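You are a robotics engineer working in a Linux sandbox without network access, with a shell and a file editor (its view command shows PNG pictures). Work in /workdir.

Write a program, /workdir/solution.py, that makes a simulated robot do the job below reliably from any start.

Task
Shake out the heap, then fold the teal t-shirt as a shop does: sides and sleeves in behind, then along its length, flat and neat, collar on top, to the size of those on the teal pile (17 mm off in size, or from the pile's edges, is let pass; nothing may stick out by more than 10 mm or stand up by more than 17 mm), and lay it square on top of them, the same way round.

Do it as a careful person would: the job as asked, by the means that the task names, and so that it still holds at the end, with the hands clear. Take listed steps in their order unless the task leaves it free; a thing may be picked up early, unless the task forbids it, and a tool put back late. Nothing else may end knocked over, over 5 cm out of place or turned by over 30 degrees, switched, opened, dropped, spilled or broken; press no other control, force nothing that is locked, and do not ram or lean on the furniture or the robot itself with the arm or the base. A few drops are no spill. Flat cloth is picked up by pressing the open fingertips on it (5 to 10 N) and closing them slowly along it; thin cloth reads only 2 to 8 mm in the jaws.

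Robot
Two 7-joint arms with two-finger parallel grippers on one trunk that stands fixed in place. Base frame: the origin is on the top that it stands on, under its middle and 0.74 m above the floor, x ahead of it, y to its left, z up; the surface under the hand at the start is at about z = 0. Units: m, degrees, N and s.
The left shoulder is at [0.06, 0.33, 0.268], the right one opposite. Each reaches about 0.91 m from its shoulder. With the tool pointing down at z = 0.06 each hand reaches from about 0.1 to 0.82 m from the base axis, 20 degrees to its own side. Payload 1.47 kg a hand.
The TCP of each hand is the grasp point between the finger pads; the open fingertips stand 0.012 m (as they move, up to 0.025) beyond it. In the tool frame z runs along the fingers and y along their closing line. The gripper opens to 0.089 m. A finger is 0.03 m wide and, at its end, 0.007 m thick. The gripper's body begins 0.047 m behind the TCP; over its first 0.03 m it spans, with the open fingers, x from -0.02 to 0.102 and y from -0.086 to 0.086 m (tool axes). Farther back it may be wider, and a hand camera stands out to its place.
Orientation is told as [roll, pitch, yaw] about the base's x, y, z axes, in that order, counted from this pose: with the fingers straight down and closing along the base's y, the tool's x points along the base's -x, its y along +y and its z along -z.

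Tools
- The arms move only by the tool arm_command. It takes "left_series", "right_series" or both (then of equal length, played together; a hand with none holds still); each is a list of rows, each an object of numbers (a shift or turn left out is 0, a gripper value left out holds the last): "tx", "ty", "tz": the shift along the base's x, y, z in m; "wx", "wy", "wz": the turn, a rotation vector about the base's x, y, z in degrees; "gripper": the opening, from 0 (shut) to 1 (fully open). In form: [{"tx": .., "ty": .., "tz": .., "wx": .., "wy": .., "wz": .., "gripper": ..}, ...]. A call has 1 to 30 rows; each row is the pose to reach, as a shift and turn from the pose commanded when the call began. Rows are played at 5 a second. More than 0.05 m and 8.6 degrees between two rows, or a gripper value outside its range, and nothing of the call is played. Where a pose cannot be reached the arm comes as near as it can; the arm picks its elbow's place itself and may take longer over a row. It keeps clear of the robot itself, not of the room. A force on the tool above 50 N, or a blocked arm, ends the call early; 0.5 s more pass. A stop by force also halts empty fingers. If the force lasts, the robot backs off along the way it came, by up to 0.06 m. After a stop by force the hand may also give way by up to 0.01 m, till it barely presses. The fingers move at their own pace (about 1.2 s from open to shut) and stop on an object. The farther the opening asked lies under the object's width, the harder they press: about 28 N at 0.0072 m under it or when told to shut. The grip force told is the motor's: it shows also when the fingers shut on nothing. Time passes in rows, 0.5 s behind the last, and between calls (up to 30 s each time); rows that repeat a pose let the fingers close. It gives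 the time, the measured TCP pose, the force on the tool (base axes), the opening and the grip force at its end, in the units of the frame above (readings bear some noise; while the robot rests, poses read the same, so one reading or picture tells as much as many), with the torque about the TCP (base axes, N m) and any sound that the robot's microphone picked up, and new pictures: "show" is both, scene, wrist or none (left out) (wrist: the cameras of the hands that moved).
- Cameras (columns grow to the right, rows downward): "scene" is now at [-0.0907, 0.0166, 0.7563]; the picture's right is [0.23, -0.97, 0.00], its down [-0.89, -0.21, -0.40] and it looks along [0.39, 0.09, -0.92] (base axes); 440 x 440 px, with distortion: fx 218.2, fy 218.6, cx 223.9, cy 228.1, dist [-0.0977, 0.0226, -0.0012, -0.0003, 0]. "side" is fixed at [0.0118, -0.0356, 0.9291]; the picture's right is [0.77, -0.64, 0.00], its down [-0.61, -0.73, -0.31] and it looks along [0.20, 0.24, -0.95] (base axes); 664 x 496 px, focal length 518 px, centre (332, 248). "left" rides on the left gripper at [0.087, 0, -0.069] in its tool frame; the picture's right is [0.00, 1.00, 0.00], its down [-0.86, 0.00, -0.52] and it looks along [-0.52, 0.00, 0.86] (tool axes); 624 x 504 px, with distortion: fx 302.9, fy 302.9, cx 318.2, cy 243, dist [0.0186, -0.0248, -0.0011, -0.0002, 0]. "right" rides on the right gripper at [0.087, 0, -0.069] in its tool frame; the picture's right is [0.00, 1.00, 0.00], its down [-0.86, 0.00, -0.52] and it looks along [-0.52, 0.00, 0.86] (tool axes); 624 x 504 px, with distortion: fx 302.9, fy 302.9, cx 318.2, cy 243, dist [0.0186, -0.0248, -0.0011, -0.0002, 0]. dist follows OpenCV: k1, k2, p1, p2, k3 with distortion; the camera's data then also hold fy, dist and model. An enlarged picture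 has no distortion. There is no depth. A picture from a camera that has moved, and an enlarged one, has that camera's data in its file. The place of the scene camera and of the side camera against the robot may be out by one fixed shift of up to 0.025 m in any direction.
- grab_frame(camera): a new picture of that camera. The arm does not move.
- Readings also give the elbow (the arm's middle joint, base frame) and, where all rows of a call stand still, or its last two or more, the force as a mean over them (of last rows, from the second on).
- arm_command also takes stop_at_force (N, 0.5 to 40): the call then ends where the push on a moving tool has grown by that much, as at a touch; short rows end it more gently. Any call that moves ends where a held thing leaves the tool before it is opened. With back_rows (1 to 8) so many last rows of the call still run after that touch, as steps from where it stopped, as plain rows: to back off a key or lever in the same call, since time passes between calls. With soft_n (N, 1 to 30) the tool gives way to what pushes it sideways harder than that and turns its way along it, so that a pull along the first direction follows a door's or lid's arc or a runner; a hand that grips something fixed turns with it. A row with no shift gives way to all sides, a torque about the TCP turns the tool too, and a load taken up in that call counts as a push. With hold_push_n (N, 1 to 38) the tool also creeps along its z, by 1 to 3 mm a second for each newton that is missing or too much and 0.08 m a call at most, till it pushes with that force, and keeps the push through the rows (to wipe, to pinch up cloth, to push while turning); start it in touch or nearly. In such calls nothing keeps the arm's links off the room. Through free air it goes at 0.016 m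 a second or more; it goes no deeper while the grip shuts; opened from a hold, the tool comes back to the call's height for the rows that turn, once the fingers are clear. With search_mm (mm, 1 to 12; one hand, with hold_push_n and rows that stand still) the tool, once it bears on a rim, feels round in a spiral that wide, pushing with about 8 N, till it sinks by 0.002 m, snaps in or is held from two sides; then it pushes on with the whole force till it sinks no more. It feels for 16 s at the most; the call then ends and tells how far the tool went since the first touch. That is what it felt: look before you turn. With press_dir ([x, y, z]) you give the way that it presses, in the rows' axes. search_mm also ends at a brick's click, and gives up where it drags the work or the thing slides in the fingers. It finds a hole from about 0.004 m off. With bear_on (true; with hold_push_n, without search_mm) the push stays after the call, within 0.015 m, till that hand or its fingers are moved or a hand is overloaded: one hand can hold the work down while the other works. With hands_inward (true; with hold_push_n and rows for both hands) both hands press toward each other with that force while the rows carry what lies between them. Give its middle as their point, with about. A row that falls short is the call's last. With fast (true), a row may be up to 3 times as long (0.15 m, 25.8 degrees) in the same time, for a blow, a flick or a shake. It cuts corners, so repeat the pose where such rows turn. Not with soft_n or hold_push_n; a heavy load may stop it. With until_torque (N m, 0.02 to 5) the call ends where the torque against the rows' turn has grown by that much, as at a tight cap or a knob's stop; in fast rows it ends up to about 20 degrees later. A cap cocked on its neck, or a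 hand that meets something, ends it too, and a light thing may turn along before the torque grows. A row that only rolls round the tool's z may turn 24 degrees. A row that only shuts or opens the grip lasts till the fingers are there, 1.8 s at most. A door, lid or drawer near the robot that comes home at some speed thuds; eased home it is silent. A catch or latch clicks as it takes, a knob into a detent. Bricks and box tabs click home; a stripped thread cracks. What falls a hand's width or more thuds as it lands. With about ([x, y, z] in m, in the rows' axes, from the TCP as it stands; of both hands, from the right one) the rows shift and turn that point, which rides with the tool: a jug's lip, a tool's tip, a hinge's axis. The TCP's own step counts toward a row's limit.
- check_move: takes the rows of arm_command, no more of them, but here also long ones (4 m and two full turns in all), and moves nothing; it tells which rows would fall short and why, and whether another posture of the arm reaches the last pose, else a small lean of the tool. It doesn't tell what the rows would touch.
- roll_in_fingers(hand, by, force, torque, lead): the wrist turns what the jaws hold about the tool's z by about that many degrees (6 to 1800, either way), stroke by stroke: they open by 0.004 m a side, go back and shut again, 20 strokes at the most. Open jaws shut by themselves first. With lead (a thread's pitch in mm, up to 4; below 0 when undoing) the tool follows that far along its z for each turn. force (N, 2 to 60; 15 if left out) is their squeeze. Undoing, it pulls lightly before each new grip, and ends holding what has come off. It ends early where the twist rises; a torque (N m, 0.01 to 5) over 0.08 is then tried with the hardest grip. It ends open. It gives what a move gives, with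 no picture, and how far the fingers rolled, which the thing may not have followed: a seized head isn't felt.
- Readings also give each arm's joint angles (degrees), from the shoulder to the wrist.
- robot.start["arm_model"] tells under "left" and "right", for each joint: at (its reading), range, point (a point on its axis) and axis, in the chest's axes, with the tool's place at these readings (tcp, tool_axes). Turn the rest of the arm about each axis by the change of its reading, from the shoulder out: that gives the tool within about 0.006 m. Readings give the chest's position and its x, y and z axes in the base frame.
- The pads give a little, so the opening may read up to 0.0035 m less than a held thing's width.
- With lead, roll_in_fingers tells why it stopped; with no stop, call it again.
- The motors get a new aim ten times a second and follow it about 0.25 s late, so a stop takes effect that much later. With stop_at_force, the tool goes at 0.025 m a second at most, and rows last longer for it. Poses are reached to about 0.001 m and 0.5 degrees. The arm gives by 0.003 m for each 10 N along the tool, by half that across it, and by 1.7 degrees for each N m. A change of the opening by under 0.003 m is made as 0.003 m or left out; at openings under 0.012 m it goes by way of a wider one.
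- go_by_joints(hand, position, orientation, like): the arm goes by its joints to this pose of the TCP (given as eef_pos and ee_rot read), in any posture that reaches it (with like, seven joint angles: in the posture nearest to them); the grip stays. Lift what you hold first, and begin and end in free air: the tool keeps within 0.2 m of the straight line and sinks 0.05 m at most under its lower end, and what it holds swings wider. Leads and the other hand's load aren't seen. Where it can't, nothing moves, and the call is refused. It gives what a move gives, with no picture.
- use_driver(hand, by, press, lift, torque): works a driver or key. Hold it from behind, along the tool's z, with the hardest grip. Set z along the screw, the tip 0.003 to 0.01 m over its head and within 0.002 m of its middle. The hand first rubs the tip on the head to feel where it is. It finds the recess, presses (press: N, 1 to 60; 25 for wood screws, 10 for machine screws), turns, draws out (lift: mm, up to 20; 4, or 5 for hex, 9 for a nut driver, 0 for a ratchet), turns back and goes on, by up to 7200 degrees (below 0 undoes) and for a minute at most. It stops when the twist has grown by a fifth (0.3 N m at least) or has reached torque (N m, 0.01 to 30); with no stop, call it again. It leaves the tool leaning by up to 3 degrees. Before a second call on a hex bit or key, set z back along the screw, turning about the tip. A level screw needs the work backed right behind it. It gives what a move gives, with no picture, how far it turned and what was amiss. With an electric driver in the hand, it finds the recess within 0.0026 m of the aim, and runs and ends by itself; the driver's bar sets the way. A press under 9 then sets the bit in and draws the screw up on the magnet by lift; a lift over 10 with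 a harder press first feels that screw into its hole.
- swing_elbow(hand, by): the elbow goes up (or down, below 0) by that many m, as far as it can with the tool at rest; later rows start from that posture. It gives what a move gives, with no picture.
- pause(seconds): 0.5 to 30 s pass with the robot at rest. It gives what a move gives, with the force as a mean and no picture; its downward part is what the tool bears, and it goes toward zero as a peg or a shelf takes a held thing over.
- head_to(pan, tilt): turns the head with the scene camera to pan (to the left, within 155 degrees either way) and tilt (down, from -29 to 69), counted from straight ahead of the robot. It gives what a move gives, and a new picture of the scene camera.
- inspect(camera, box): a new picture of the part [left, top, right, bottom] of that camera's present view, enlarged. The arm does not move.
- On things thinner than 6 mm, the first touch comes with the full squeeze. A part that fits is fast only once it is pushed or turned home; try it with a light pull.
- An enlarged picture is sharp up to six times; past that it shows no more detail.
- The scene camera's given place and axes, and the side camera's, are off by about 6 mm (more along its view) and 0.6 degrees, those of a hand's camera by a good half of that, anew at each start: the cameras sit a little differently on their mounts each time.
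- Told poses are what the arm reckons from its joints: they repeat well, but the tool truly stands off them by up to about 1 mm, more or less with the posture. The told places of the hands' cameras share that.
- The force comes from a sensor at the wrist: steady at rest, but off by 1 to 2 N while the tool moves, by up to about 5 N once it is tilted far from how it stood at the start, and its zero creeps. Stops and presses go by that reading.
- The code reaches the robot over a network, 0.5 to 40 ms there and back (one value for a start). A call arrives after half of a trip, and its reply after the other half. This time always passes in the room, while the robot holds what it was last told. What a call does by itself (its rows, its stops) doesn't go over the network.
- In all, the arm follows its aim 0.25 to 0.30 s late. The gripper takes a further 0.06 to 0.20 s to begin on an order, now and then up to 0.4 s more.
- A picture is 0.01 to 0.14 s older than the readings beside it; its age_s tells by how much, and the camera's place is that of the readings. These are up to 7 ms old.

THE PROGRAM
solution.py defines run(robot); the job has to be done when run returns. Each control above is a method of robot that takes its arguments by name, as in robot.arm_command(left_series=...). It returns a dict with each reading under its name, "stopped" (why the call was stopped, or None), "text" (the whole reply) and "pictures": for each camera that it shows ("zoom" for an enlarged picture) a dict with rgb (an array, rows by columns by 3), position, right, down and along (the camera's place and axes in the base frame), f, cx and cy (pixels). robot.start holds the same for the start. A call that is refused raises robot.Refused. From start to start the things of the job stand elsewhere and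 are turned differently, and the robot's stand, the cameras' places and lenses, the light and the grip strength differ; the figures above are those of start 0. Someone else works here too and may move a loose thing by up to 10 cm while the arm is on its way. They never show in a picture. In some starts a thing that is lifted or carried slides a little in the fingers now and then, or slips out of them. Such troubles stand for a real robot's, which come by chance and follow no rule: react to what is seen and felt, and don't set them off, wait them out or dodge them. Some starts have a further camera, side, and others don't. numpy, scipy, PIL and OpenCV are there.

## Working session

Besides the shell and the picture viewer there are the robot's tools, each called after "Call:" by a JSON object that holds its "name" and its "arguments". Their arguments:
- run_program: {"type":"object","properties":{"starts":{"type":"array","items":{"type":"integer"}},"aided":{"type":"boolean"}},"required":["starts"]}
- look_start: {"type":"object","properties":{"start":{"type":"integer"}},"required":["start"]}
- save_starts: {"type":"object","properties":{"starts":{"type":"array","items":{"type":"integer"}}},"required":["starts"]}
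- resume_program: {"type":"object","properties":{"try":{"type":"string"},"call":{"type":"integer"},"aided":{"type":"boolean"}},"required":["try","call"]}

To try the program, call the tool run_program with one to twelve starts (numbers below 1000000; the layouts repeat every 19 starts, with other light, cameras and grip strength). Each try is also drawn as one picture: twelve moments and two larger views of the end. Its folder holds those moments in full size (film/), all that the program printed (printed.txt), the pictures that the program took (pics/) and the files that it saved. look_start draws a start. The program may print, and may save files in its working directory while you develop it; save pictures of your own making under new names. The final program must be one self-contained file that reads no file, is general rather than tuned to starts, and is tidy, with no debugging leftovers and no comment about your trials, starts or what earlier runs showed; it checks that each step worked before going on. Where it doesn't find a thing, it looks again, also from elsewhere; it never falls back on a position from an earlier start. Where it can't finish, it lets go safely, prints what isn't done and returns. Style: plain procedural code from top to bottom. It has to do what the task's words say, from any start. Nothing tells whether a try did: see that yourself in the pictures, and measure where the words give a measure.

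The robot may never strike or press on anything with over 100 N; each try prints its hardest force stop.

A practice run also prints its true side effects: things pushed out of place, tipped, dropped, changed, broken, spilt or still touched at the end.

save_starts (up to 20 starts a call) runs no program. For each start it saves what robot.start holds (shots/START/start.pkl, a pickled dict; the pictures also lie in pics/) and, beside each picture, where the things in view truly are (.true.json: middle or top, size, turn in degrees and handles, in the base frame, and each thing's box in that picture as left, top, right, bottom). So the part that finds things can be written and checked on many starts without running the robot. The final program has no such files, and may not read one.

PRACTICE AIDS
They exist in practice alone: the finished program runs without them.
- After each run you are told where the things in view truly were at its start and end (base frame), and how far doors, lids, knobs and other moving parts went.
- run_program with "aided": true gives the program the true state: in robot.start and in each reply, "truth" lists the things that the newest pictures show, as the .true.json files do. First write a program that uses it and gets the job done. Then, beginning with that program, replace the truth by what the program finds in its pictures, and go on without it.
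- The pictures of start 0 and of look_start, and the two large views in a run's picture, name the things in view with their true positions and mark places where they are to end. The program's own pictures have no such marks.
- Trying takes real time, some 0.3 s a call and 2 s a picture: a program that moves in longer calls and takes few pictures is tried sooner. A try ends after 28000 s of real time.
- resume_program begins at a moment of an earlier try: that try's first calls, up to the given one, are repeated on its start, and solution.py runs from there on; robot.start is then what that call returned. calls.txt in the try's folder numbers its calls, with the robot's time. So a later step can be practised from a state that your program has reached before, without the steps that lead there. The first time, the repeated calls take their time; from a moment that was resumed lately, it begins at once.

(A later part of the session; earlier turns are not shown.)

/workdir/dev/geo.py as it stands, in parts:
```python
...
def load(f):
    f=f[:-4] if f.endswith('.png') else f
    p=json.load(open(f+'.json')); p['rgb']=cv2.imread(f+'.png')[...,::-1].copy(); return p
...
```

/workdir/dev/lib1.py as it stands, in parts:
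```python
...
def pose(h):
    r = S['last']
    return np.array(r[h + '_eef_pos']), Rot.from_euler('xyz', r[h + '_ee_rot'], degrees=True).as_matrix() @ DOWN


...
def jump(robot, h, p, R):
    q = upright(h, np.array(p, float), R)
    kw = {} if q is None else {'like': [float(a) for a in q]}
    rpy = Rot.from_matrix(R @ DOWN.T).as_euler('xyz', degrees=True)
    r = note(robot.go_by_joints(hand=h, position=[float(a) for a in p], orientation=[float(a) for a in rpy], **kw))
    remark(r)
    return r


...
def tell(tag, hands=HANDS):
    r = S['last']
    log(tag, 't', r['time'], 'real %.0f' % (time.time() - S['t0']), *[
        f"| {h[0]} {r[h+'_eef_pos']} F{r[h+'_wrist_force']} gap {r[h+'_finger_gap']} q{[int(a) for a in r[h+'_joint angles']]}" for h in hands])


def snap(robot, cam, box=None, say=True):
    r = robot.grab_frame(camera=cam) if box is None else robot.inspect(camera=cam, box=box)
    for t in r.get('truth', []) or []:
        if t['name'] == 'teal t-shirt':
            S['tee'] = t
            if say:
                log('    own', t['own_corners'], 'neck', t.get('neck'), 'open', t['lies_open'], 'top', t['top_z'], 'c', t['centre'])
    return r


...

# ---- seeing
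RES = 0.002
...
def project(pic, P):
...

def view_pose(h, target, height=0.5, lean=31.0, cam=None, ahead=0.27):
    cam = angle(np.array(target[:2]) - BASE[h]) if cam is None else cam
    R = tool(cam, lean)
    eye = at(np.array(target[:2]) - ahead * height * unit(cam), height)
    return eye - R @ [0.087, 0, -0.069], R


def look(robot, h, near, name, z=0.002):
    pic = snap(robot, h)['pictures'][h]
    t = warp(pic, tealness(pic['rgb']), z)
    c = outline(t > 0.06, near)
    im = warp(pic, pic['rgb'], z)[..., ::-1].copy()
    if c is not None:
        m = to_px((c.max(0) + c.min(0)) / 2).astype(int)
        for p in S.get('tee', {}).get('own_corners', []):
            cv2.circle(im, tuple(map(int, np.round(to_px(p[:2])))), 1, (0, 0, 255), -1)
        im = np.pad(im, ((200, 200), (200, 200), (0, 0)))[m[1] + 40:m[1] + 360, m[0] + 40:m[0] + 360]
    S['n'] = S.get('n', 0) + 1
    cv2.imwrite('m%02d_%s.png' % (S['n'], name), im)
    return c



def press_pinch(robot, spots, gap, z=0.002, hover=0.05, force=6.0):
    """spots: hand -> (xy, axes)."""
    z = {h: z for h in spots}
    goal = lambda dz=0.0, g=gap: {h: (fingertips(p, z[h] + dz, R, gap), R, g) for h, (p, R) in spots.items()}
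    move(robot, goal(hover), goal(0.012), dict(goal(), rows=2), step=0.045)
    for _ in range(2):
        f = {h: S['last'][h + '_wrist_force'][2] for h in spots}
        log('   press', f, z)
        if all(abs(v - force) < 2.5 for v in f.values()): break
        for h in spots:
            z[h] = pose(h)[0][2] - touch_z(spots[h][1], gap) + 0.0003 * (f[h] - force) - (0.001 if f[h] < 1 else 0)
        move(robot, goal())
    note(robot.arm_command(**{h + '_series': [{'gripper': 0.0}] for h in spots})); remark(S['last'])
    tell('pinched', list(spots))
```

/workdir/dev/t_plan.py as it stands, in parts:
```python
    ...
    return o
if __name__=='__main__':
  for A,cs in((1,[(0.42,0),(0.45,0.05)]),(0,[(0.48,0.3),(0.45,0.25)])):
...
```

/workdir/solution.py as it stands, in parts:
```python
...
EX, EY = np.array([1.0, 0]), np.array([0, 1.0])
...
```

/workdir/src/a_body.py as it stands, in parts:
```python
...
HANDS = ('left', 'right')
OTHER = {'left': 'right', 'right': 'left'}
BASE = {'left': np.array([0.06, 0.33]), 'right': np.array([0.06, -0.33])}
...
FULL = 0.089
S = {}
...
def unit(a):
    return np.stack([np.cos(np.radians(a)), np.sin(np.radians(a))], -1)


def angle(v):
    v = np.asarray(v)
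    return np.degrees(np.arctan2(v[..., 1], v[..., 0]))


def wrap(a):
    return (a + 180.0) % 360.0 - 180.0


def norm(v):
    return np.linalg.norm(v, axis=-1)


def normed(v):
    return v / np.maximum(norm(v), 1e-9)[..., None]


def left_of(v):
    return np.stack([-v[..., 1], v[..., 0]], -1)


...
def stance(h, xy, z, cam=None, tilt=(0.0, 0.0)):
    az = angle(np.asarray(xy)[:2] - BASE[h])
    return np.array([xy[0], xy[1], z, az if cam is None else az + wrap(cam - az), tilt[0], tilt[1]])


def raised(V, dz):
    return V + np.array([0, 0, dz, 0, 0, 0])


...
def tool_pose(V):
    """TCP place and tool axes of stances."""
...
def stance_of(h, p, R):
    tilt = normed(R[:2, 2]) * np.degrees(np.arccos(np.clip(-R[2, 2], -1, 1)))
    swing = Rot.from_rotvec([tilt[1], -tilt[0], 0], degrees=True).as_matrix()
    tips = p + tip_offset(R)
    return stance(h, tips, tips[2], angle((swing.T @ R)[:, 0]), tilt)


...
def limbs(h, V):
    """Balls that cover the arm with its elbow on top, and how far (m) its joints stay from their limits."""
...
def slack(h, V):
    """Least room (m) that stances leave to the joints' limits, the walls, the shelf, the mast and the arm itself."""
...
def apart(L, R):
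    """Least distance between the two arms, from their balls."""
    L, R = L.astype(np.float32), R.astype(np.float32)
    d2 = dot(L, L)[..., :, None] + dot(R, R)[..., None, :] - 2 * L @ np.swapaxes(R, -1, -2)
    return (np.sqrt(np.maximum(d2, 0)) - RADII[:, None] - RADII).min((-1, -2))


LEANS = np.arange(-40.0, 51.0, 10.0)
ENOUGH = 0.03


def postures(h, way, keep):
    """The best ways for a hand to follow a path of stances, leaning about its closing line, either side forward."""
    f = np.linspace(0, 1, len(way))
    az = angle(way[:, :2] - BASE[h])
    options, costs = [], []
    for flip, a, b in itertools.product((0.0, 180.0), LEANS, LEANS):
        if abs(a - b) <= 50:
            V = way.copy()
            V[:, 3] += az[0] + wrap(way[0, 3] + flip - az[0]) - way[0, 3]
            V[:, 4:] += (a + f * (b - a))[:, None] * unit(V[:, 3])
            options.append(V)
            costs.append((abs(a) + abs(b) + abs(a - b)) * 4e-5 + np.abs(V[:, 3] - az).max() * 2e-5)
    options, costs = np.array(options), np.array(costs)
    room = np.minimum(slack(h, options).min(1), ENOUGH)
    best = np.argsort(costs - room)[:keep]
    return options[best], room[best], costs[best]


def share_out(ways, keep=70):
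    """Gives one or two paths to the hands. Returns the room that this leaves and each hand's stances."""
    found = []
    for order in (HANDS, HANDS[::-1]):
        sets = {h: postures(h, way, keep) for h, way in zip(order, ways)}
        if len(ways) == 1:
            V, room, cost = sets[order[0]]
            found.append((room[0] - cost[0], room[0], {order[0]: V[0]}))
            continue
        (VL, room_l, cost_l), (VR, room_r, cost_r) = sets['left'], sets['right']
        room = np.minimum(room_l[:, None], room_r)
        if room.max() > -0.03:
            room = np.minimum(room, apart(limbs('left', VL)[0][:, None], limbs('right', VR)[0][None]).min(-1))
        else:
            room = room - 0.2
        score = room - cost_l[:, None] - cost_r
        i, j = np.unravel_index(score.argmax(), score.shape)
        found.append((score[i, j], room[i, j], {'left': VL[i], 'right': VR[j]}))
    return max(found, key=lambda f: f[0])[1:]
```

View /tmp/a.png

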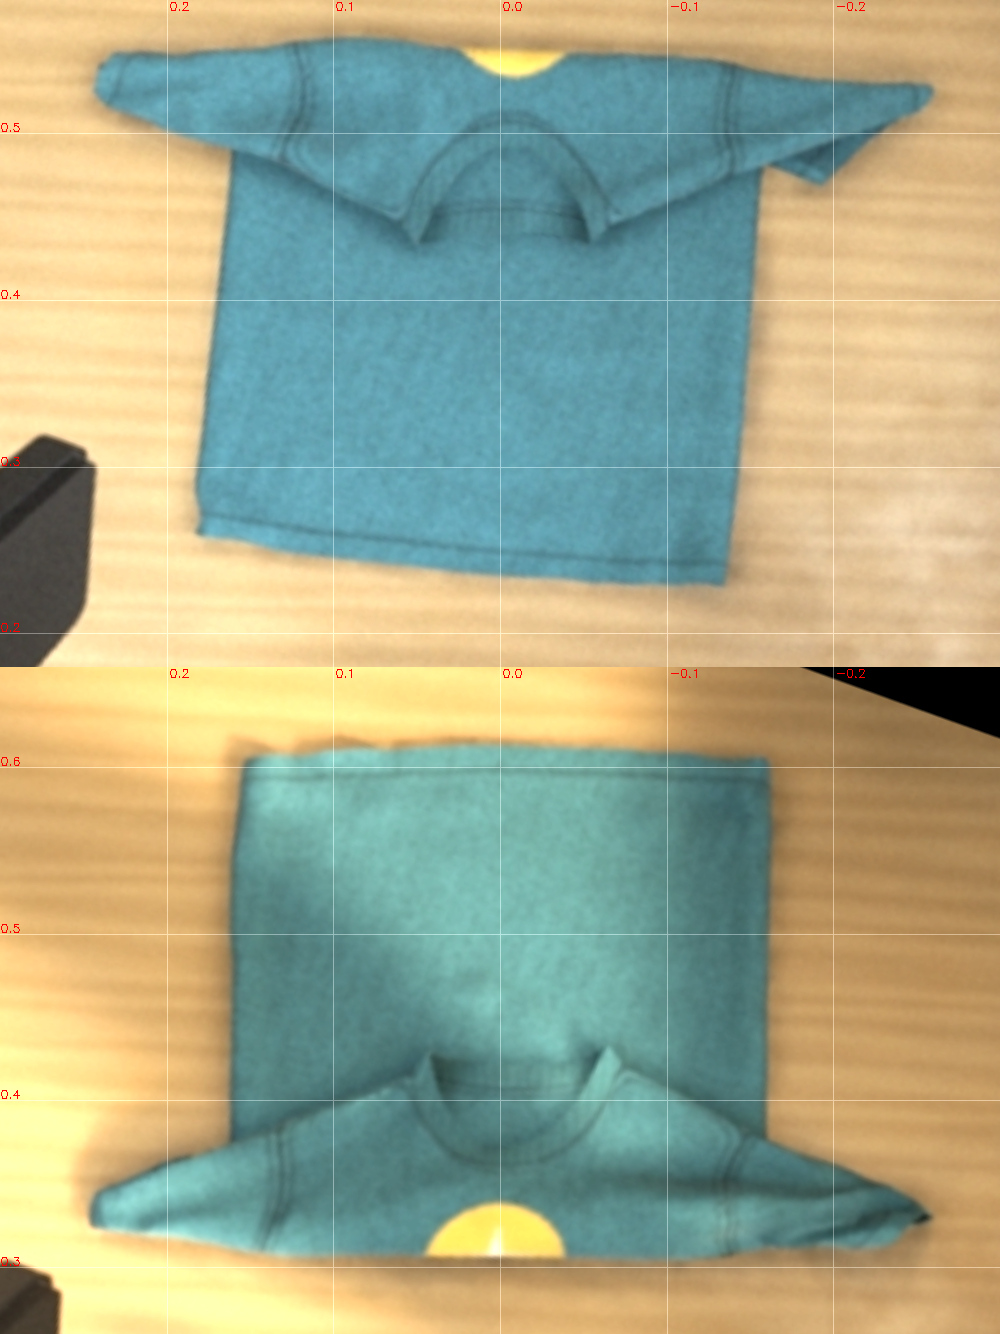

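```bash
cd /workdir && cat > src/b_motion.py <<'E'


# ---------------------------------------------------------------- moving
class Halt(Exception):
    """A step that could not be done."""


def measured(h):
    r = S['last']
    return np.array(r[h + '_eef_pos']), Rot.from_euler('xyz', r[h + '_ee_rot'], degrees=True).as_matrix() @ DOWN


def take_reading(reply, hands=()):
    """Keeps a reply; the named hands are from now on taken to be aimed where they stand."""
    S['last'] = reply
    for h in hands:
        S['aim'][h] = stance_of(h, *measured(h))
    return reply


def force(h):
    return np.array(S['last'][h + '_wrist_force'])


def opening(h):
    return S['last'][h + '_finger_gap']


def play(robot, rows, gaps=None, **options):
    """Plays rows of stances (hand -> array), with openings (hand -> list). Tells whether all were reached."""
    count = len(next(iter(rows.values())))
    for k in range(0, count, 30):
        series = {}
        for h, V in rows.items():
            p0, R0 = tool_pose(S['aim'][h])
            p, R = tool_pose(V[k:k + 30])
            steps = np.c_[p - p0, Rot.from_matrix(R @ R0.T).as_rotvec(degrees=True)]
            series[h + '_series'] = [dict(zip(('tx', 'ty', 'tz', 'wx', 'wy', 'wz'), map(float, s))) for s in steps]
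            for row, gap in zip(series[h + '_series'], (gaps or {}).get(h, [])[k:]):
                if gap is not None:
                    row['gripper'] = min(float(gap) / FULL, 1.0)
        reply = take_reading(robot.arm_command(**series, **options))
        remark(reply)
        if reply['stopped'] or 'out of reach' in reply['text']:
            take_reading(reply, rows)
            return False
        for h, V in rows.items():
            S['aim'][h] = np.array(V[k:k + 30][-1])
    return True


def glide(robot, *legs, step=0.045, turn=8.0, **options):
    """Goes through legs (hand -> stance). A leg may also give 'gap', its own 'step' and its least 'rows'."""
    hands = [h for h in HANDS if any(h in leg for leg in legs)]
    now = {h: S['aim'][h] for h in hands}
    rows, gaps = {h: [] for h in hands}, {h: [] for h in hands}
    for leg in legs:
        count = leg.get('rows', 1)
        for h in hands:
            p, R = tool_pose(np.linspace(now[h], leg.get(h, now[h]), 5))
            turned = np.degrees(Rot.from_matrix(R[1:] @ np.swapaxes(R[:-1], 1, 2)).magnitude())
            count = max(count, 4 * norm(np.diff(p, axis=0)).max() / leg.get('step', step), 4 * turned.max() / turn)
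        count = int(np.ceil(count))
        for h in hands:
            rows[h] += list(np.linspace(now[h], leg.get(h, now[h]), count + 1)[1:])
            gaps[h] += [leg.get('gap') if h in leg else None] * count
            now[h] = rows[h][-1]
    return play(robot, {h: np.array(V) for h, V in rows.items()}, gaps, **options)


def grip(robot, hands, gap):
    take_reading(robot.arm_command(**{h + '_series': [{'gripper': gap / FULL}] for h in hands}))


def round_base(h, A, B, f):
    """Stances between two others, on a curve round the arm's base."""
    ends = []
    for V in (A, B):
        az, out = angle(V[:2] - BASE[h]), normed(V[:2] - BASE[h])
        ends.append([norm(V[:2] - BASE[h]), az, V[2], wrap(V[3] - az), V[4:] @ out, V[4:] @ left_of(out)])
    r, az, z, cam, ahead, aside = (np.array(ends[0]) + np.outer(f, np.subtract(ends[1], ends[0]))).T
    out = unit(az)
    V = np.c_[BASE[h] + r[:, None] * out, z, az + cam, ahead[:, None] * out + aside[:, None] * left_of(out)]
    V[:, 3] += A[3] - (ends[0][1] + ends[0][3])
    return V


def resting(h):
    out = unit(S['rest'][h])
    return stance(h, BASE[h] + 0.36 * out, 0.2, tilt=5 * out)


def travel(robot, goals, gap=None):
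    """Takes empty hands through free air to stances, the other hand making way if it has to."""
    start = dict(S['aim'])
    f = np.linspace(0, 1, 7)[1:]
    rest = {h: resting(h) for h in HANDS}
    plans = []
    for aside in ({}, rest) if len(goals) == 1 else ({},):
        end = {**start, **aside, **goals}
        lifted = {h: raised(V, max(0.09 - V[2], 0)) if end[h] is not V else V for h, V in start.items()}
        plans.append([lifted, end])
        for h in HANDS:
            o = OTHER[h]
            plans.append([lifted, {h: end[h], o: lifted[o]}, end])
            plans.append([lifted, {h: rest[h], o: end[o]}, end])
            plans.append([lifted, {h: rest[h], o: lifted[o]}, {h: rest[h], o: end[o]}, end])
    best = None
    for plan in plans:
        ways = {h: np.concatenate([round_base(h, a[h], b[h], f) for a, b in zip(plan, plan[1:])]) for h in HANDS}
        room = np.minimum.reduce([slack(h, ways[h]) for h in HANDS] + [apart(*(limbs(h, ways[h])[0] for h in HANDS))])
        length = np.maximum(*(norm(np.diff(ways[h][:, :3], axis=0)) for h in HANDS)).sum()
        score = min(room.min(), ENOUGH) + 0.3 * min(room[-1], ENOUGH) - 0.005 * length - 0.001 * len(plan)
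        if best is None or score > best[0]:
            best = score, plan, ways, room.min()
    _, plan, ways, room = best
    if room < 0.005: log('   travel room', round(room, 3), len(plan))
    moving = [h for h in HANDS if np.abs(ways[h] - start[h]).max() > 1e-6]
    marks = {h: np.vstack([plan[0][h], ways[h]]) for h in moving}
    for h in moving:
        marks[h][:, 3] = np.unwrap(marks[h][:, 3], period=360)
    keep = [i for i in range(len(ways['left']) + 1) if i % 2 == 0]
    done = glide(robot, *[dict({h: marks[h][i] for h in moving}, gap=gap if i else None) for i in keep
                          if i or any(plan[0][h][2] > start[h][2] for h in moving)], step=0.049, turn=8.4) if moving else True
    for h in moving:
        V = S['aim'][h]
        S['aim'][h] = stance(h, V, V[2], V[3], V[4:])
    return done


def forward(h, q):
    """TCP place, tool axes and the joints' points and axes at these joint angles."""
    model = S['model'][h]
    R, t, points, axes = np.eye(3), np.array(S['chest']), [], []
    for a, p, qi, q0 in zip(model['axis'], model['point'], q, model['at']):
        a, p = normed(np.array(a)), np.array(p)
        points.append(R @ p + t)
        axes.append(R @ a)
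        turn = Rot.from_rotvec(a * (qi - q0), degrees=True).as_matrix()
        t, R = t + R @ (p - turn @ p), R @ turn
    return R @ np.array(model['tcp']) + t, R @ np.array(model['tool_axes']).T, np.array(points), np.array(axes)


def jump(robot, h, V):
    """Goes by joints to a stance, in the posture with the elbow on top."""
    p, R = tool_pose(V)
    sign = -1.0 if h == 'left' else 1.0
    az = angle((p - 0.2 * R[:, 2])[:2] - BASE[h])
    q = np.array([sign * az, 10.0, 0.0, 110.0, 0.0, 60.0, sign * wrap(az - V[3])])
    free = [0, 1, 3, 4, 5, 6]
    for _ in range(40):
        t, Q, points, axes = forward(h, q)
        miss = np.r_[p - t, 0.3 * Rot.from_matrix(R @ Q.T).as_rotvec()]
        J = np.r_[np.cross(axes, t - points).T, 0.3 * axes.T][:, free]
        change = np.degrees(np.linalg.solve(J.T @ J + 1e-4 * np.eye(6), J.T @ miss))
        q[free] += change * min(1.0, 20.0 / max(np.abs(change).max(), 1e-9))
    rpy = Rot.from_matrix(R @ DOWN.T).as_euler('xyz', degrees=True)
    reply = take_reading(robot.go_by_joints(hand=h, position=p.tolist(), orientation=rpy.tolist(), like=wrap(q).tolist()), [h])
    remark(reply)


def free_stance(h, xy, z, cam=None):
    """A stance that leans toward or away from the arm's base as little as leaves it room."""
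    leans = np.arange(-40, 71, 2.0)
    V = np.array([stance(h, xy, z, cam, a * normed(np.asarray(xy)[:2] - BASE[h])) for a in leans])
    return V[np.argmin(np.abs(leans) * 2e-4 + np.maximum(0.025 - slack(h, V), 0))]


def view_stance(h, target, height=0.5, lean=31.0, cam=None, ahead=0.27):
    """A stance that puts the hand's camera at a height over a spot short of the target."""
    cam = angle(np.asarray(target)[:2] - BASE[h]) if cam is None else cam
    R = tool_pose([0, 0, 0, cam, *(lean * unit(cam))])[1]
    eye = np.r_[np.asarray(target)[:2] - ahead * height * unit(cam), height]
    return stance_of(h, eye - R @ [0.087, 0, -0.069], R)


# ---------------------------------------------------------------- taking and letting go of cloth
def pinch(robot, spots, gap, push=5.0):
    """Presses the open fingertips on the cloth at stances (at the cloth's height) and shuts them."""
    travel(robot, {h: raised(V, 0.09) for h, V in spots.items()}, gap)
    glide(robot, dict({h: raised(V, 0.016) for h, V in spots.items()}, gap=gap))
    zero = {h: force(h)[2] for h in spots}
    aim = {h: raised(V, -0.002) for h, V in spots.items()}
    for _ in range(4):
        glide(robot, dict(aim, rows=2))
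        felt = {h: force(h)[2] - zero[h] for h in spots}
        log('   press', {h: (round(felt[h], 1), round(aim[h][2], 4)) for h in spots})
        if all(abs(f - push) < 1.5 for f in felt.values()):
            break
        aim = {h: raised(aim[h], np.clip((f - push) * 0.0006, -0.004, 0.006) - (0.001 if f < 0.7 else 0)) for h, f in felt.items()}
    grip(robot, spots, 0.0)
    tell('pinched', list(spots))
    return {h: opening(h) for h in spots}
E
cat > src/x_debug.py <<'E'


import time, traceback


def log(*a):
    with open('log.txt', 'a') as f:
        print(*a, file=f)


def remark(r):
    keys = ('time', 'left_', 'right_', 'chest', 'head pan', 'pictures')
    x = ' / '.join(l for l in r['text'].split('\n') if not l.startswith(keys) and 'joints allow' not in l and 'so far' not in l)
    if x:
        log('   >>', r['time'], x[:300])


def tell(tag, hands=HANDS):
    r = S['last']
    log(tag, 't', r['time'], 'real %.0f' % (time.time() - S['t0']), *[
        f"| {h[0]} {np.round(r[h+'_eef_pos'],3).tolist()} F{r[h+'_wrist_force']} gap {r[h+'_finger_gap']} q{[int(a) for a in r[h+'_joint angles']]}" for h in hands])


def snap(robot, cam, box=None, say=True):
    r = robot.grab_frame(camera=cam) if box is None else robot.inspect(camera=cam, box=box)
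    for t in r.get('truth', []) or []:
        if t['name'] == 'teal t-shirt':
            S['tee'] = t
            if say:
                log('    truth', {k: v for k, v in t.items() if k not in ('name', 'box')})
    return r


def save(name, im):
    S['n'] = S.get('n', 0) + 1
    cv2.imwrite('m%02d_%s.png' % (S['n'], name), im)


def closeup(robot, h, name):
    pic = robot.grab_frame(camera=h)['pictures'][h]
    u, v = project(pic, measured(h)[0] + 0.02 * measured(h)[1][:, 2]).astype(int)
    save(name, pic['rgb'][max(v - 130, 0):v + 70, max(u - 150, 0):u + 150, ::-1])


STARTS = {0: 0.3728, 1: 0.3552, 2: 0.3408, 3: 0.3995, 4: 0.3771, 5: 0.3693, 6: 0.4629, 7: 0.3525, 8: 0.3837, 9: 0.3892, 10: 0.3426, 11: 0.3935, 12: 0.3476, 13: 0.4137, 14: 0.477, 15: 0.4228, 16: 0.4168, 17: 0.3526, 18: 0.3707}


def which(robot):
    x = robot.start['left_eef_pos'][0]
    return min(STARTS, key=lambda k: abs(STARTS[k] - x))


def begin(robot, A=True):
    S.update(aim={}, t0=time.time(), model=robot.start.get('arm_model'), chest=robot.start['chest position'])
    take_reading(robot.start, HANDS)
    S['walls'] = [(np.array([1., 0]), 0.73, True), (np.array([0, -1.]), 0.53, False)] if A else [(np.array([-.747, .664]), .417, True), (np.array([.664, .747]), 1.06, False)]
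    S['rest'] = {'left': 30.0, 'right': -5.0}


def run(robot):
    try:
        trial(robot)
    except Exception:
        log(traceback.format_exc())
E
python3 - <<'E'
s=open('/workdir/dev/lib1.py').read()
i=s.index('# ---- seeing'); j=s.index('def view_pose'); k=s.index('def look('); l=s.index('def press_pinch')
open('/workdir/src/x_see.py','w').write('\n\n'+s[i:j]+s[k:l].replace("    S['n'] = S.get('n', 0) + 1\n    cv2.imwrite('m%02d_%s.png' % (S['n'], name), im)\n","    save(name, im)\n"))
E
cat > src/x_first.py <<'E'


def best_spot(h, xy, z, along):
    return postures(h, np.array([[xy[0], xy[1], z, along, 0, 0]]), 1)[0][0][0]


def held(m, d, w, z, cams):
    return {h: free_stance(h, m + s * w * d, z, cams[h]) for h, s in zip(HANDS, (1, -1))}


def overview(robot, C, name):
    travel(robot, {'left': view_stance('left', C + [0, -0.02], cam=-20, ahead=0.22), 'right': resting('right')}, FULL)
    return look(robot, 'left', C, name)


def end_of(o, p, toward):
    q = o[norm(o - p) < 0.035].mean(0); d = normed(toward - q)
    return q + 0.006 * d, d


def first_lay(robot, way):
    t = [x for x in robot.start['truth'] if x['name'] == 'teal t-shirt'][0]
    c = np.array(t['centre'][:2]); A = c[0] < 0.3
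    C = np.array([0.42, 0.0]); EY = np.array([0, 1.0])
    jump(robot, 'right', resting('right'))
    jump(robot, 'left', view_stance('left', c, 0.42, 15, cam=-60 if A else None, ahead=-0.1))
    o = look(robot, 'left', c, 'heap'); c = (o.max(0) + o.min(0)) / 2
    D = norm(o[:, None] - o[None]); i, j = np.unravel_index(D.argmax(), D.shape)
    q, d = end_of(o, max((o[i], o[j]), key=lambda p: norm(p - BASE['right'])), c)
    V = best_spot('left', q, 0.005, angle(d))
    pinch(robot, {'left': V}, 0.03)
    goal = np.array([0.52, 0.3])
    glide(robot, {'left': raised(V, 0.035) - np.r_[0.03 * d, 0, 0, 0, 0]}, {'left': free_stance('left', goal, 0.06, V[3])})
    glide(robot, {'right': view_stance('right', c + 0.3 * (goal - c), 0.42, 31, ahead=0.1), 'gap': FULL}); tell('dragged')
    o = look(robot, 'right', (c + goal) / 2, 'dragged')
    q, d = end_of(o, o[norm(o - goal).argmax()], goal)
    pinch(robot, {'right': best_spot('right', q, 0.004, angle(d))}, 0.03)
    aim = S['aim']
    turn = wrap(90 - angle(aim['left'] - aim['right']))
    cams = {}
    for h, s in zip(HANDS, (1, -1)):
        az = angle(C + s * 0.2 * EY - BASE[h]); cams[h] = az + np.clip(wrap(aim[h][3] + turn - az), -110, 110)
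    w = min(norm(aim['left'][:2] - aim['right'][:2]) / 2, 0.19); H = 0.40
    glide(robot, {h: raised(aim[h], 0.05) for h in HANDS}, held(C, EY, w, 0.25, cams), held(C, EY, w, H, cams)); tell('up')
    f = 0
    while w < 0.3 and f < 1.6:
        w += 0.02 if f < 0.5 else 0.01
        glide(robot, held(C, EY, w, H, cams))
        f = (force('right')[1] - force('left')[1]) / 2
    w -= 0.006; log('stretch', round(w, 3), f)
    top = held(C, EY, w, H, cams); low = {h: V + [0.02, 0, -0.09, 0, 0, 0] for h, V in top.items()}
    glide(robot, low, top, low, top, step=0.14, turn=24, fast=True); tell('shaken')
    a, b = np.array([[0.15, 0], [0.50, 0]]) if way > 0 else np.array([[0.67, 0], [0.32, 0]])
    L = 0.33
    glide(robot, held(a, EY, w, 0.37, cams))
    glide(robot, *[held(a + (b - a) * k, EY, w, z, cams) for k, z in ((0.15, L - 0.03), (0.45, 0.55 * L), (0.8, 0.12 * L), (1, 0.006))], step=0.04); tell('laid')
    grip(robot, HANDS, 0.03)
    return C, overview(robot, C, 'first')


def frame():
    a, b = [np.array(p[:2]) for p in S['tee']['own_corners'][:2]]
    m = (a + b) / 2; e = left_of(normed(a - b))
    e = e * np.sign((np.array(S['tee']['centre'][:2]) - m) @ e)
    return m, e, left_of(e)


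def arc(p, q, along, z0, z1, rise, tip, n):
    f = np.linspace(0, 1, n); u = normed(q - p); r = norm(q - p) / 2
    return np.array([np.r_[p + u * r * (1 - np.cos(np.pi * k)), z0 + (z1 - z0) * k + rise * r * np.sin(np.pi * k), along, -u * tip * k] for k in f])


def turn_over(robot, name, jobs, gap=0.024, push=5.0, rise=0.6, tip=0.0, open_to=0.02, wipe=0.025, up=0.0, peek=True):
    """jobs: (from, to, fingers' width direction, z0, z1)"""
    room, ways = share_out([arc(*j, rise, tip, 5) for j in jobs])
    log(name, 'room', round(room, 3), {h: (np.round(V[0]).tolist()[3:], np.round(V[-1]).tolist()[3:]) for h, V in ways.items()})
    pinch(robot, {h: V[0] for h, V in ways.items()}, gap, push)
    n = int(max(norm(j[1] - j[0]) for j in jobs) / 0.02) + 4
    rows, U = {}, {}
    for h, V in ways.items():
        j = min(jobs, key=lambda j: norm(j[0] - V[0, :2]))
        rows[h] = arc(*j, rise, 0, n); rows[h][:, 3:] = np.linspace(V[0, 3:], V[-1, 3:], n); U[h] = np.r_[normed(j[1] - j[0]), 0, 0, 0, 0]
    first = list(ways)[0]
    if peek: closeup(robot, first, name + '_a')
    glide(robot, *[{h: V[i] for h, V in rows.items()} for i in range(1, n)]); tell('over', list(ways))
    if peek: closeup(robot, first, name + '_b')
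    drop = open_to / 2 * np.sin(np.radians(tip))
    end = {h: raised(V[-1], drop) for h, V in rows.items()}
    glide(robot, dict(end, gap=open_to, rows=3))
    if peek: closeup(robot, first, name + '_c')
    glide(robot, dict({h: raised(V + wipe * U[h], up) for h, V in end.items()}, rows=2), {h: raised(V + (wipe + 0.005) * U[h], 0.04) for h, V in end.items()})


def flap(robot, C, inset=0.006, t=0.085, extra=0.008, **kw):
    m, e, d = frame(); N = np.array(S['tee']['neck'][:2])
    drop = np.interp(t, [0.065, 0.13], [0.012, 0.043]) + inset
    jobs = [(N + drop * e + sg * t * d, m + (0.43 - drop + extra) * e + sg * t * d, angle(d), 0.008, 0.004) for sg in (1, -1)]
    turn_over(robot, 'flap', jobs, **kw)
    return overview(robot, C, 'flap')


def side(robot, C, o, fr, sg, inset=0.006, z1=0.008, yt=False, **kw):
    m, e, d = fr; d = d * sg
    st = np.stack([(o - m) @ e, (o - m) @ d], 1)
    tip_ = st[st[:, 1].argmax()]
    q = st[(st[:, 1] > tip_[1] - 0.02)].mean(0); q[1] = tip_[1] - 0.008 - inset
    F = 0.089
    jobs = [(m + s * e + t * d, m + s * e + (2 * F - t) * d, angle(d if yt else e), 0.004, z) for (s, t), z in ((q, z1), ((0.018, 0.160 - inset), 0.008))]
    turn_over(robot, 'side', jobs, **kw)
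    return overview(robot, C, 'side')


def length(robot, C, o, fr, inset=0.006, t=0.06, **kw):
    m, e, d = fr
    st = np.stack([(o - m) @ e, (o - m) @ d], 1)
    hem = st[st[:, 0] < 0.1]; mid = (hem[:, 1].max() + hem[:, 1].min()) / 2
    s0 = np.median(st[(st[:, 0] < 0.1) & (abs(st[:, 1] - mid) < 0.07), 0]); s1 = st[:, 0].max()
    log('strip', round(s0, 3), round(s1, 3), 'width', round(np.ptp(hem[:, 1]), 3), round(np.ptp(st[:, 1]), 3))
    target = s1 - (2 * 0.229 - (s1 - s0)) - 0.012 - inset
    jobs = [(m + (s0 + inset) * e + (mid + sg * t) * d, m + target * e + (mid + sg * t) * d, angle(d), 0.008, 0.016) for sg in (1, -1)]
    turn_over(robot, 'len', jobs, **kw)
    return overview(robot, C, 'len')
E
cat > src/t.py <<'E'


def trial(robot):
    begin(robot); k = which(robot)
    C, o = first_lay(robot, 1 if k in (3, 10, 13, 14, 16, 17) else -1)
    kw = {0: dict(), 5: dict(tip=20), 6: dict(inset=0.0, gap=0.03), 9: dict(inset=0.012, gap=0.024), 11: dict(rise=0.35), 12: dict(rise=0.9, wipe=0.0),
          3: dict(), 10: dict(inset=0.002, gap=0.024, push=7), 13: dict(rise=0.35, inset=0.003, gap=0.03), 14: dict(open_to=0.012, wipe=0.035)}[k]
    o = flap(robot, C, **kw)
    fr = frame()
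    o = side(robot, C, o, fr, 1, **kw)
    o = side(robot, C, o, frame()[:0] or fr, -1, z1=0.012, peek=False, **kw)
    o = length(robot, C, o, fr, **kw)
    tell('end')
E
cat src/a_body.py src/b_motion.py src/x_debug.py src/x_see.py src/x_first.py src/t.py > solution.py
cat > dev/fake.py <<'E'
"""Kinematics-free stand-in robot to catch Python errors before a real run."""
import pickle, numpy as np, os, sys
from scipy.spatial.transform import Rotation as Rot
DOWN=np.diag([-1.,1,-1])
class Fake:
    class Refused(Exception): pass
    def __init__(s,k):
        s.start=pickle.load(open(f'/workdir/shots/{k}/start.pkl','rb')); s.r=dict(s.start); s.t=0
        s.start['truth']=[{'name':'teal t-shirt','centre':[0.169,0.057,0.03],'own_corners':[[.6,.16,0],[.6,-.16,0],[.3,.2,0],[.3,-.2,0]],'neck':[.42,0,0]}]
    def rep(s): s.r=dict(s.r,time=round(s.t,1),text='',stopped=None); return s.r
    def arm_command(s,fast=False,**kw):
        s.r=dict(s.r)
        for h in('left','right'):
            rows=kw.get(h+'_series')
            if not rows: continue
            assert len(rows)<=30
            a=np.array([[r.get(k,0) for k in('tx','ty','tz','wx','wy','wz')] for r in rows]); b=np.vstack([np.zeros(6),a]); m=3 if fast else 1
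            assert np.linalg.norm(np.diff(b[:,:3],axis=0),axis=1).max()<=0.05*m,('step',np.linalg.norm(np.diff(b[:,:3],axis=0),axis=1).max())
            R=Rot.from_rotvec(b[:,3:],degrees=True); assert np.degrees((R[1:]*R[:-1].inv()).magnitude()).max()<=8.6*m,'turn'
            s.r[h+'_eef_pos']=list(np.array(s.r[h+'_eef_pos'])+a[-1,:3])
            s.r[h+'_ee_rot']=list((R[-1]*Rot.from_euler('xyz',s.r[h+'_ee_rot'],degrees=True)).as_euler('xyz',degrees=True))
            s.r[h+'_wrist_force']=[0,2*(h=='right')-1.,5. if s.r[h+'_eef_pos'][2]<0.034 else 0.]
            n=len(rows)
        s.t+=n*.2+.5
        return s.rep()
    def go_by_joints(s,hand,position,orientation,like=None):
        s.r=dict(s.r); s.r[hand+'_eef_pos']=position; s.r[hand+'_ee_rot']=orientation; s.t+=3; return s.rep()
    def grab_frame(s,camera):
        sys.path.insert(0,'/workdir/dev'); import geo
        p=geo.load('/workdir/runs/008_start6/pics/038_left.png')
        for k in('position','right','down','along'): p[k]=np.array(p[k])
        return dict(s.rep(),pictures={camera:p},truth=[dict(s.start['truth'][0],centre=[.41,0,0])])
    def head_to(s,**k): return s.rep()
if __name__=='__main__':
    os.makedirs('/tmp/fk',exist_ok=True); os.chdir('/tmp/fk'); os.system('rm -f *')
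    g={}; exec(open('/workdir/solution.py').read(),g); g['run'](Fake(int(sys.argv[1]))); print(open('log.txt').read())
E
python3 dev/fake.py 0 | grep -v "press\|truth" | cut -c1-170
```

```text
pinched t 10.8 real 0 | l [0.338, 0.228, 0.028] F[0, -1.0, 5.0] gap 0.0888 q[82, -51, -41, 120, -31, 100, -133]
dragged t 15.2 real 0 | l [0.52, 0.3, 0.084] F[0, -1.0, 0.0] gap 0.0888 q[82, -51, -41, 120, -31, 100, -133] | r [0.421, 0.03, 0.316] F[0, 1.0, 0.0] gap 0.0888 q[6, 8, 25
pinched t 20.0 real 0 | r [0.333, -0.234, 0.027] F[0, 1.0, 5.0] gap 0.0888 q[6, 8, 25, 100, -4, 71, -147]
up t 22.7 real 0 | l [0.42, 0.19, 0.425] F[0, -1.0, 0.0] gap 0.0888 q[82, -51, -41, 120, -31, 100, -133] | r [0.42, -0.19, 0.425] F[0, 1.0, 0.0] gap 0.0888 q[6, 8, 25, 10
stretch 0.294 1.0
shaken t 31.0 real 0 | l [0.42, 0.294, 0.425] F[0, -1.0, 0.0] gap 0.0888 q[82, -51, -41, 120, -31, 100, -133] | r [0.42, -0.294, 0.425] F[0, 1.0, 0.0] gap 0.0888 q[6, 8, 
laid t 36.8 real 0 | l [0.317, 0.296, 0.031] F[0, -1.0, 5.0] gap 0.0888 q[82, -51, -41, 120, -31, 100, -133] | r [0.319, -0.295, 0.031] F[0, 1.0, 5.0] gap 0.0888 q[6, 8, 
flap room 0.005 {'left': ([90.0, 0.0, 0.0], [90.0, -0.0, -10.0]), 'right': ([90.0, 0.0, 0.0], [90.0, 0.0, 0.0])}
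pinched t 46.8 real 1 | l [0.392, 0.085, 0.031] F[0, -1.0, 5.0] gap 0.0888 q[82, -51, -41, 120, -31, 100, -133] | r [0.392, -0.085, 0.031] F[0, 1.0, 5.0] gap 0.0888 q[6, 
over t 49.9 real 1 | l [0.19, 0.074, 0.031] F[0, -1.0, 5.0] gap 0.0888 q[82, -51, -41, 120, -31, 100, -133] | r [0.19, -0.085, 0.029] F[0, 1.0, 5.0] gap 0.0888 q[6, 8, 25
side room 0.03 {'left': ([-0.0, 10.0, -0.0], [-0.0, 0.0, -0.0]), 'right': ([-0.0, 0.0, -0.0], [-0.0, 0.0, -0.0])}
pinched t 62.6 real 1 | l [0.342, -0.24, 0.029] F[0, -1.0, 5.0] gap 0.0888 q[82, -51, -41, 120, -31, 100, -133] | r [0.582, -0.154, 0.027] F[0, 1.0, 5.0] gap 0.0888 q[6, 
over t 66.7 real 1 | l [0.332, 0.062, 0.033] F[0, -1.0, 5.0] gap 0.0888 q[82, -51, -41, 120, -31, 100, -133] | r [0.582, -0.024, 0.033] F[0, 1.0, 5.0] gap 0.0888 q[6, 8, 
side room 0.03 {'left': ([0.0, 0.0, 0.0], [0.0, 0.0, 0.0]), 'right': ([0.0, 10.0, 0.0], [0.0, 0.0, 0.0])}
pinched t 79.8 real 1 | l [0.582, 0.154, 0.027] F[0, -1.0, 5.0] gap 0.0888 q[82, -51, -41, 120, -31, 100, -133] | r [0.346, 0.232, 0.029] F[0, 1.0, 5.0] gap 0.0888 q[6, 8
over t 83.7 real 1 | l [0.582, 0.024, 0.033] F[0, -1.0, 5.0] gap 0.0888 q[82, -51, -41, 120, -31, 100, -133] | r [0.335, -0.054, 0.037] F[0, 1.0, 0.0] gap 0.0888 q[6, 8, 
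strip -0.012 0.294 width 0.324 0.5
len room 0.03 {'left': ([90.0, 0.0, 0.0], [90.0, 0.0, 0.0]), 'right': ([-90.0, -0.0, 10.0], [-90.0, -0.0, 10.0])}
pinched t 94.4 real 1 | l [0.606, 0.06, 0.031] F[0, -1.0, 5.0] gap 0.0888 q[82, -51, -41, 120, -31, 100, -133] | r [0.606, -0.049, 0.033] F[0, 1.0, 5.0] gap 0.0888 q[6, 8
over t 96.7 real 1 | l [0.476, 0.06, 0.041] F[0, -1.0, 0.0] gap 0.0888 q[82, -51, -41, 120, -31, 100, -133] | r [0.476, -0.049, 0.043] F[0, 1.0, 0.0] gap 0.0888 q[6, 8, 2
end t 102.6 real 1 | l [0.28, 0.031, 0.396] F[0, -1.0, 0.0] gap 0.0888 q[82, -51, -41, 120, -31, 100, -133] | r [0.424, -0.362, 0.225] F[0, 1.0, 0.0] gap 0.0888 q[6, 8, 2
```

```bash
cd /workdir && python3 - <<'E'
s=open('src/a_body.py').read()
s=s.replace("""    room = np.minimum(slack(h, options).min(1), ENOUGH)
""","""    room = np.minimum(slack(h, with_hover(options)).min(1), ENOUGH)
""")
s=s.replace("""def postures(h, way, keep):""","""def with_hover(V):
    return np.concatenate([V, raised(V[..., [0, -1], :], HOVER)], -2)


def postures(h, way, keep):""")
s=s.replace("ENOUGH = 0.03\n","ENOUGH = 0.03\nHOVER = 0.06\n")
s=s.replace("""            room = np.minimum(room, apart(limbs('left', VL)[0][:, None], limbs('right', VR)[0][None]).min(-1))""","""            L, R = limbs('left', with_hover(VL))[0], limbs('right', with_hover(VR))[0]
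            room = np.minimum(room, apart(L[:, None], R[None]).min(-1))""")
open('src/a_body.py','w').write(s)
s=open('src/b_motion.py').read()
s=s.replace("max(0.09 - V[2], 0)","max(HOVER - V[2], 0)").replace("raised(V, 0.09)","raised(V, HOVER)")
open('src/b_motion.py','w').write(s)
s=open('src/x_first.py').read()
s=s.replace("[[0.67, 0], [0.32, 0]]","[[0.69, 0], [0.35, 0]]")
open('src/x_first.py','w').write(s)
E
cat > mk.sh <<'E'
cat src/a_body.py src/b_motion.py src/x_debug.py src/x_see.py src/x_first.py src/t.py > solution.py
E
sh mk.sh; python3 dev/fake.py 0 | grep -v "press\|truth\|^over" | cut -c1-170 | tail -12
```

```text
laid t 36.4 real 0 | l [0.35, 0.294, 0.031] F[0, -1.0, 5.0] gap 0.0888 q[82, -51, -41, 120, -31, 100, -133] | r [0.35, -0.294, 0.031] F[0, 1.0, 5.0] gap 0.0888 q[6, 8, 25
flap room 0.005 {'left': ([90.0, 0.0, 0.0], [90.0, -0.0, -10.0]), 'right': ([90.0, 0.0, 0.0], [90.0, 0.0, 0.0])}
pinched t 46.2 real 1 | l [0.392, 0.085, 0.031] F[0, -1.0, 5.0] gap 0.0888 q[82, -51, -41, 120, -31, 100, -133] | r [0.392, -0.085, 0.031] F[0, 1.0, 5.0] gap 0.0888 q[6, 
side room 0.03 {'left': ([-0.0, 10.0, -0.0], [-0.0, 0.0, -0.0]), 'right': ([-0.0, 0.0, -0.0], [-0.0, 0.0, -0.0])}
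pinched t 59.8 real 1 | l [0.342, -0.24, 0.029] F[0, -1.0, 5.0] gap 0.0888 q[82, -51, -41, 120, -31, 100, -133] | r [0.582, -0.154, 0.027] F[0, 1.0, 5.0] gap 0.0888 q[6, 
side room 0.03 {'left': ([0.0, 0.0, 0.0], [0.0, 0.0, 0.0]), 'right': ([0.0, 10.0, 0.0], [0.0, 0.0, 0.0])}
pinched t 76.8 real 1 | l [0.582, 0.154, 0.027] F[0, -1.0, 5.0] gap 0.0888 q[82, -51, -41, 120, -31, 100, -133] | r [0.346, 0.232, 0.029] F[0, 1.0, 5.0] gap 0.0888 q[6, 8
strip -0.012 0.294 width 0.324 0.5
len room 0.03 {'left': ([90.0, 0.0, 0.0], [90.0, 0.0, 0.0]), 'right': ([-90.0, -0.0, 10.0], [-90.0, -0.0, 10.0])}
pinched t 91.6 real 1 | l [0.606, 0.06, 0.031] F[0, -1.0, 5.0] gap 0.0888 q[82, -51, -41, 120, -31, 100, -133] | r [0.606, -0.049, 0.033] F[0, 1.0, 5.0] gap 0.0888 q[6, 8
end t 99.8 real 1 | l [0.28, 0.031, 0.396] F[0, -1.0, 0.0] gap 0.0888 q[82, -51, -41, 120, -31, 100, -133] | r [0.424, -0.362, 0.225] F[0, 1.0, 0.0] gap 0.0888 q[6, 8, 25
```

Call:
{"name": "run_program", "arguments": {"starts": [0,5,6,9,11,12,3,10,13,14], "aided": true}}

```text
start 0: the program ran to its end; ended at 152 s after 82 calls; force stops 5, the hardest at 77 N; side effects: none; picture: runs/009_start0/film.png
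truly, at the start (base frame, m): teal t-shirt middle [0.169, 0.057, 0.032], its own corners (two of the hem, then the upper outer ends) [[0.165, 0.136, 0.001], [0.174, 0.064, 0.001], [0.071, 0.008, 0.001], [0.246, 0.112, 0.001]], the middle of its top edge [0.147, -0.027, 0.005], 20% lying open
truly, at the end (base frame, m): teal t-shirt middle [0.327, -0.04, 0.014], its own corners (two of the hem, then the upper outer ends) [[0.399, -0.125, 0.035], [0.405, -0.123, 0.006], [0.385, -0.172, 0.001], [0.272, 0.163, 0.003]], the middle of its top edge [0.192, -0.065, 0.017], 42% lying open

start 5: the program ran to its end; ended at 145 s after 82 calls; force stops 0; side effects: none; picture: runs/009_start5/film.png
truly, at the start (base frame, m): teal t-shirt middle [0.169, 0.057, 0.032], its own corners (two of the hem, then the upper outer ends) [[0.165, 0.136, 0.001], [0.174, 0.064, 0.001], [0.071, 0.008, 0.001], [0.246, 0.112, 0.001]], the middle of its top edge [0.147, -0.027, 0.005], 20% lying open
truly, at the end (base frame, m): teal t-shirt middle [0.368, -0.025, 0.008], its own corners (two of the hem, then the upper outer ends) [[0.515, 0.0, 0.009], [0.354, -0.07, 0.008], [0.304, -0.25, 0.005], [0.284, 0.024, 0.013]], the middle of its top edge [0.214, -0.013, 0.002], 61% lying open

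start 6: the program ran to its end; ended at 147 s after 80 calls; force stops 0; side effects: none; picture: runs/009_start6/film.png
truly, at the start (base frame, m): teal t-shirt middle [0.169, 0.057, 0.032], its own corners (two of the hem, then the upper outer ends) [[0.165, 0.136, 0.001], [0.174, 0.064, 0.001], [0.071, 0.008, 0.001], [0.246, 0.112, 0.001]], the middle of its top edge [0.147, -0.027, 0.005], 20% lying open
truly, at the end (base frame, m): teal t-shirt middle [0.381, 0.04, 0.007], its own corners (two of the hem, then the upper outer ends) [[0.599, 0.128, 0.008], [0.607, -0.019, 0.007], [0.284, 0.095, 0.018], [0.304, -0.019, 0.013]], the middle of its top edge [0.183, 0.02, 0.002], 50% lying open

start 9: the program ran to its end; ended at 156 s after 78 calls; force stops 0; side effects: none; picture: runs/009_start9/film.png
truly, at the start (base frame, m): teal t-shirt middle [0.169, 0.057, 0.032], its own corners (two of the hem, then the upper outer ends) [[0.165, 0.136, 0.001], [0.174, 0.064, 0.001], [0.071, 0.008, 0.001], [0.246, 0.112, 0.001]], the middle of its top edge [0.147, -0.027, 0.005], 20% lying open; folded teal t-shirt middle [0.147, 0.539, 0.031], turned -71.0 degrees; folded teal t-shirt middle [0.155, 0.549, 0.01], turned -74.0 degrees
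truly, at the end (base frame, m): teal t-shirt middle [0.447, -0.033, 0.014], its own corners (two of the hem, then the upper outer ends) [[0.49, -0.004, 0.029], [0.628, -0.156, 0.012], [0.37, 0.002, 0.023], [0.404, -0.109, 0.033]], the middle of its top edge [0.436, -0.016, 0.006], 37% lying open

start 11: the program ran to its end; ended at 143 s after 78 calls; force stops 0; side effects: none; picture: runs/009_start11/film.png
truly, at the start (base frame, m): teal t-shirt middle [0.169, 0.057, 0.032], its own corners (two of the hem, then the upper outer ends) [[0.165, 0.136, 0.001], [0.174, 0.064, 0.001], [0.071, 0.008, 0.001], [0.246, 0.112, 0.001]], the middle of its top edge [0.147, -0.027, 0.005], 20% lying open; folded teal t-shirt middle [0.098, 0.528, 0.031], turned -117.0 degrees
truly, at the end (base frame, m): teal t-shirt middle [0.274, 0.04, 0.015], its own corners (two of the hem, then the upper outer ends) [[0.174, 0.029, 0.01], [0.164, 0.003, 0.016], [0.253, 0.099, 0.015], [0.313, -0.004, 0.009]], the middle of its top edge [0.191, 0.049, 0.005], 24% lying open

start 12: the program ran to its end; ended at 149 s after 78 calls; force stops 0; side effects: none; picture: runs/009_start12/film.png
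truly, at the start (base frame, m): teal t-shirt middle [0.169, 0.057, 0.032], its own corners (two of the hem, then the upper outer ends) [[0.165, 0.136, 0.001], [0.174, 0.064, 0.001], [0.071, 0.008, 0.001], [0.246, 0.112, 0.001]], the middle of its top edge [0.147, -0.027, 0.005], 20% lying open; folded teal t-shirt middle [0.135, 0.53, 0.031], turned -90.0 degrees; folded teal t-shirt middle [0.145, 0.533, 0.01], turned -92.0 degrees
truly, at the end (base frame, m): teal t-shirt middle [0.308, 0.048, 0.014], its own corners (two of the hem, then the upper outer ends) [[0.226, 0.079, 0.009], [0.213, 0.023, 0.02], [0.292, 0.108, 0.017], [0.312, 0.006, 0.009]], the middle of its top edge [0.192, 0.029, 0.002], 25% lying open

start 3: the program ran to its end; ended at 145 s after 75 calls; force stops 0; side effects: none; picture: runs/009_start3/film.png
truly, at the start (base frame, m): teal t-shirt middle [0.151, 0.063, 0.032], its own corners (two of the hem, then the upper outer ends) [[0.155, -0.016, 0.001], [0.146, 0.056, 0.001], [0.249, 0.112, 0.001], [0.074, 0.008, 0.001]], the middle of its top edge [0.173, 0.147, 0.005], 20% lying open; folded teal t-shirt middle [0.089, 0.508, 0.031], turned -95.0 degrees
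truly, at the end (base frame, m): teal t-shirt middle [0.542, 0.007, 0.017], its own corners (two of the hem, then the upper outer ends) [[0.637, -0.017, 0.004], [0.645, 0.028, 0.026], [0.564, -0.052, 0.018], [0.484, 0.078, 0.016]], the middle of its top edge [0.567, 0.027, 0.006], 22% lying open

start 10: the program ran to its end; ended at 141 s after 80 calls; force stops 0; side effects: none; picture: runs/009_start10/film.png
truly, at the start (base frame, m): teal t-shirt middle [0.151, 0.063, 0.032], its own corners (two of the hem, then the upper outer ends) [[0.155, -0.016, 0.001], [0.146, 0.056, 0.001], [0.249, 0.112, 0.001], [0.074, 0.008, 0.001]], the middle of its top edge [0.173, 0.147, 0.005], 20% lying open; folded teal t-shirt middle [0.14, 0.526, 0.031], turned -96.0 degrees; folded teal t-shirt middle [0.149, 0.524, 0.01], turned -98.0 degrees
truly, at the end (base frame, m): teal t-shirt middle [0.531, 0.016, 0.014], its own corners (two of the hem, then the upper outer ends) [[0.583, -0.008, 0.015], [0.584, 0.005, 0.011], [0.563, 0.192, 0.006], [0.527, 0.06, 0.008]], the middle of its top edge [0.565, 0.012, 0.015], 30% lying open

start 13: the program ran to its end; ended at 149 s after 78 calls; force stops 0; side effects: none; picture: runs/009_start13/film.png
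truly, at the start (base frame, m): teal t-shirt middle [0.151, 0.063, 0.032], its own corners (two of the hem, then the upper outer ends) [[0.155, -0.016, 0.001], [0.146, 0.056, 0.001], [0.249, 0.112, 0.001], [0.074, 0.008, 0.001]], the middle of its top edge [0.173, 0.147, 0.005], 20% lying open
truly, at the end (base frame, m): teal t-shirt middle [0.558, 0.017, 0.013], its own corners (two of the hem, then the upper outer ends) [[0.664, 0.002, 0.009], [0.668, 0.032, 0.005], [0.557, -0.033, 0.015], [0.585, 0.074, 0.01]], the middle of its top edge [0.656, 0.004, 0.002], 25% lying open

start 14: the program ran to its end; ended at 150 s after 79 calls; force stops 0; side effects: none; picture: runs/009_start14/film.png
truly, at the start (base frame, m): teal t-shirt middle [0.151, 0.063, 0.032], its own corners (two of the hem, then the upper outer ends) [[0.155, -0.016, 0.001], [0.146, 0.056, 0.001], [0.249, 0.112, 0.001], [0.074, 0.008, 0.001]], the middle of its top edge [0.173, 0.147, 0.005], 20% lying open; folded teal t-shirt middle [0.134, 0.551, 0.031], turned -94.0 degrees; folded teal t-shirt middle [0.144, 0.549, 0.01], turned -97.0 degrees; duster middle [0.281, 0.764, 0.018], its own corners [[0.374, 0.816, 0.005], [0.371, 0.729, 0.01], [0.189, 0.758, 0.001], [0.242, 0.85, 0.001]], 25% lying open
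truly, at the end (base frame, m): teal t-shirt middle [0.531, 0.004, 0.014], its own corners (two of the hem, then the upper outer ends) [[0.589, -0.06, 0.02], [0.628, 0.014, 0.006], [0.56, -0.067, 0.01], [0.566, 0.066, 0.015]], the middle of its top edge [0.636, 0.008, 0.004], 26% lying open
```

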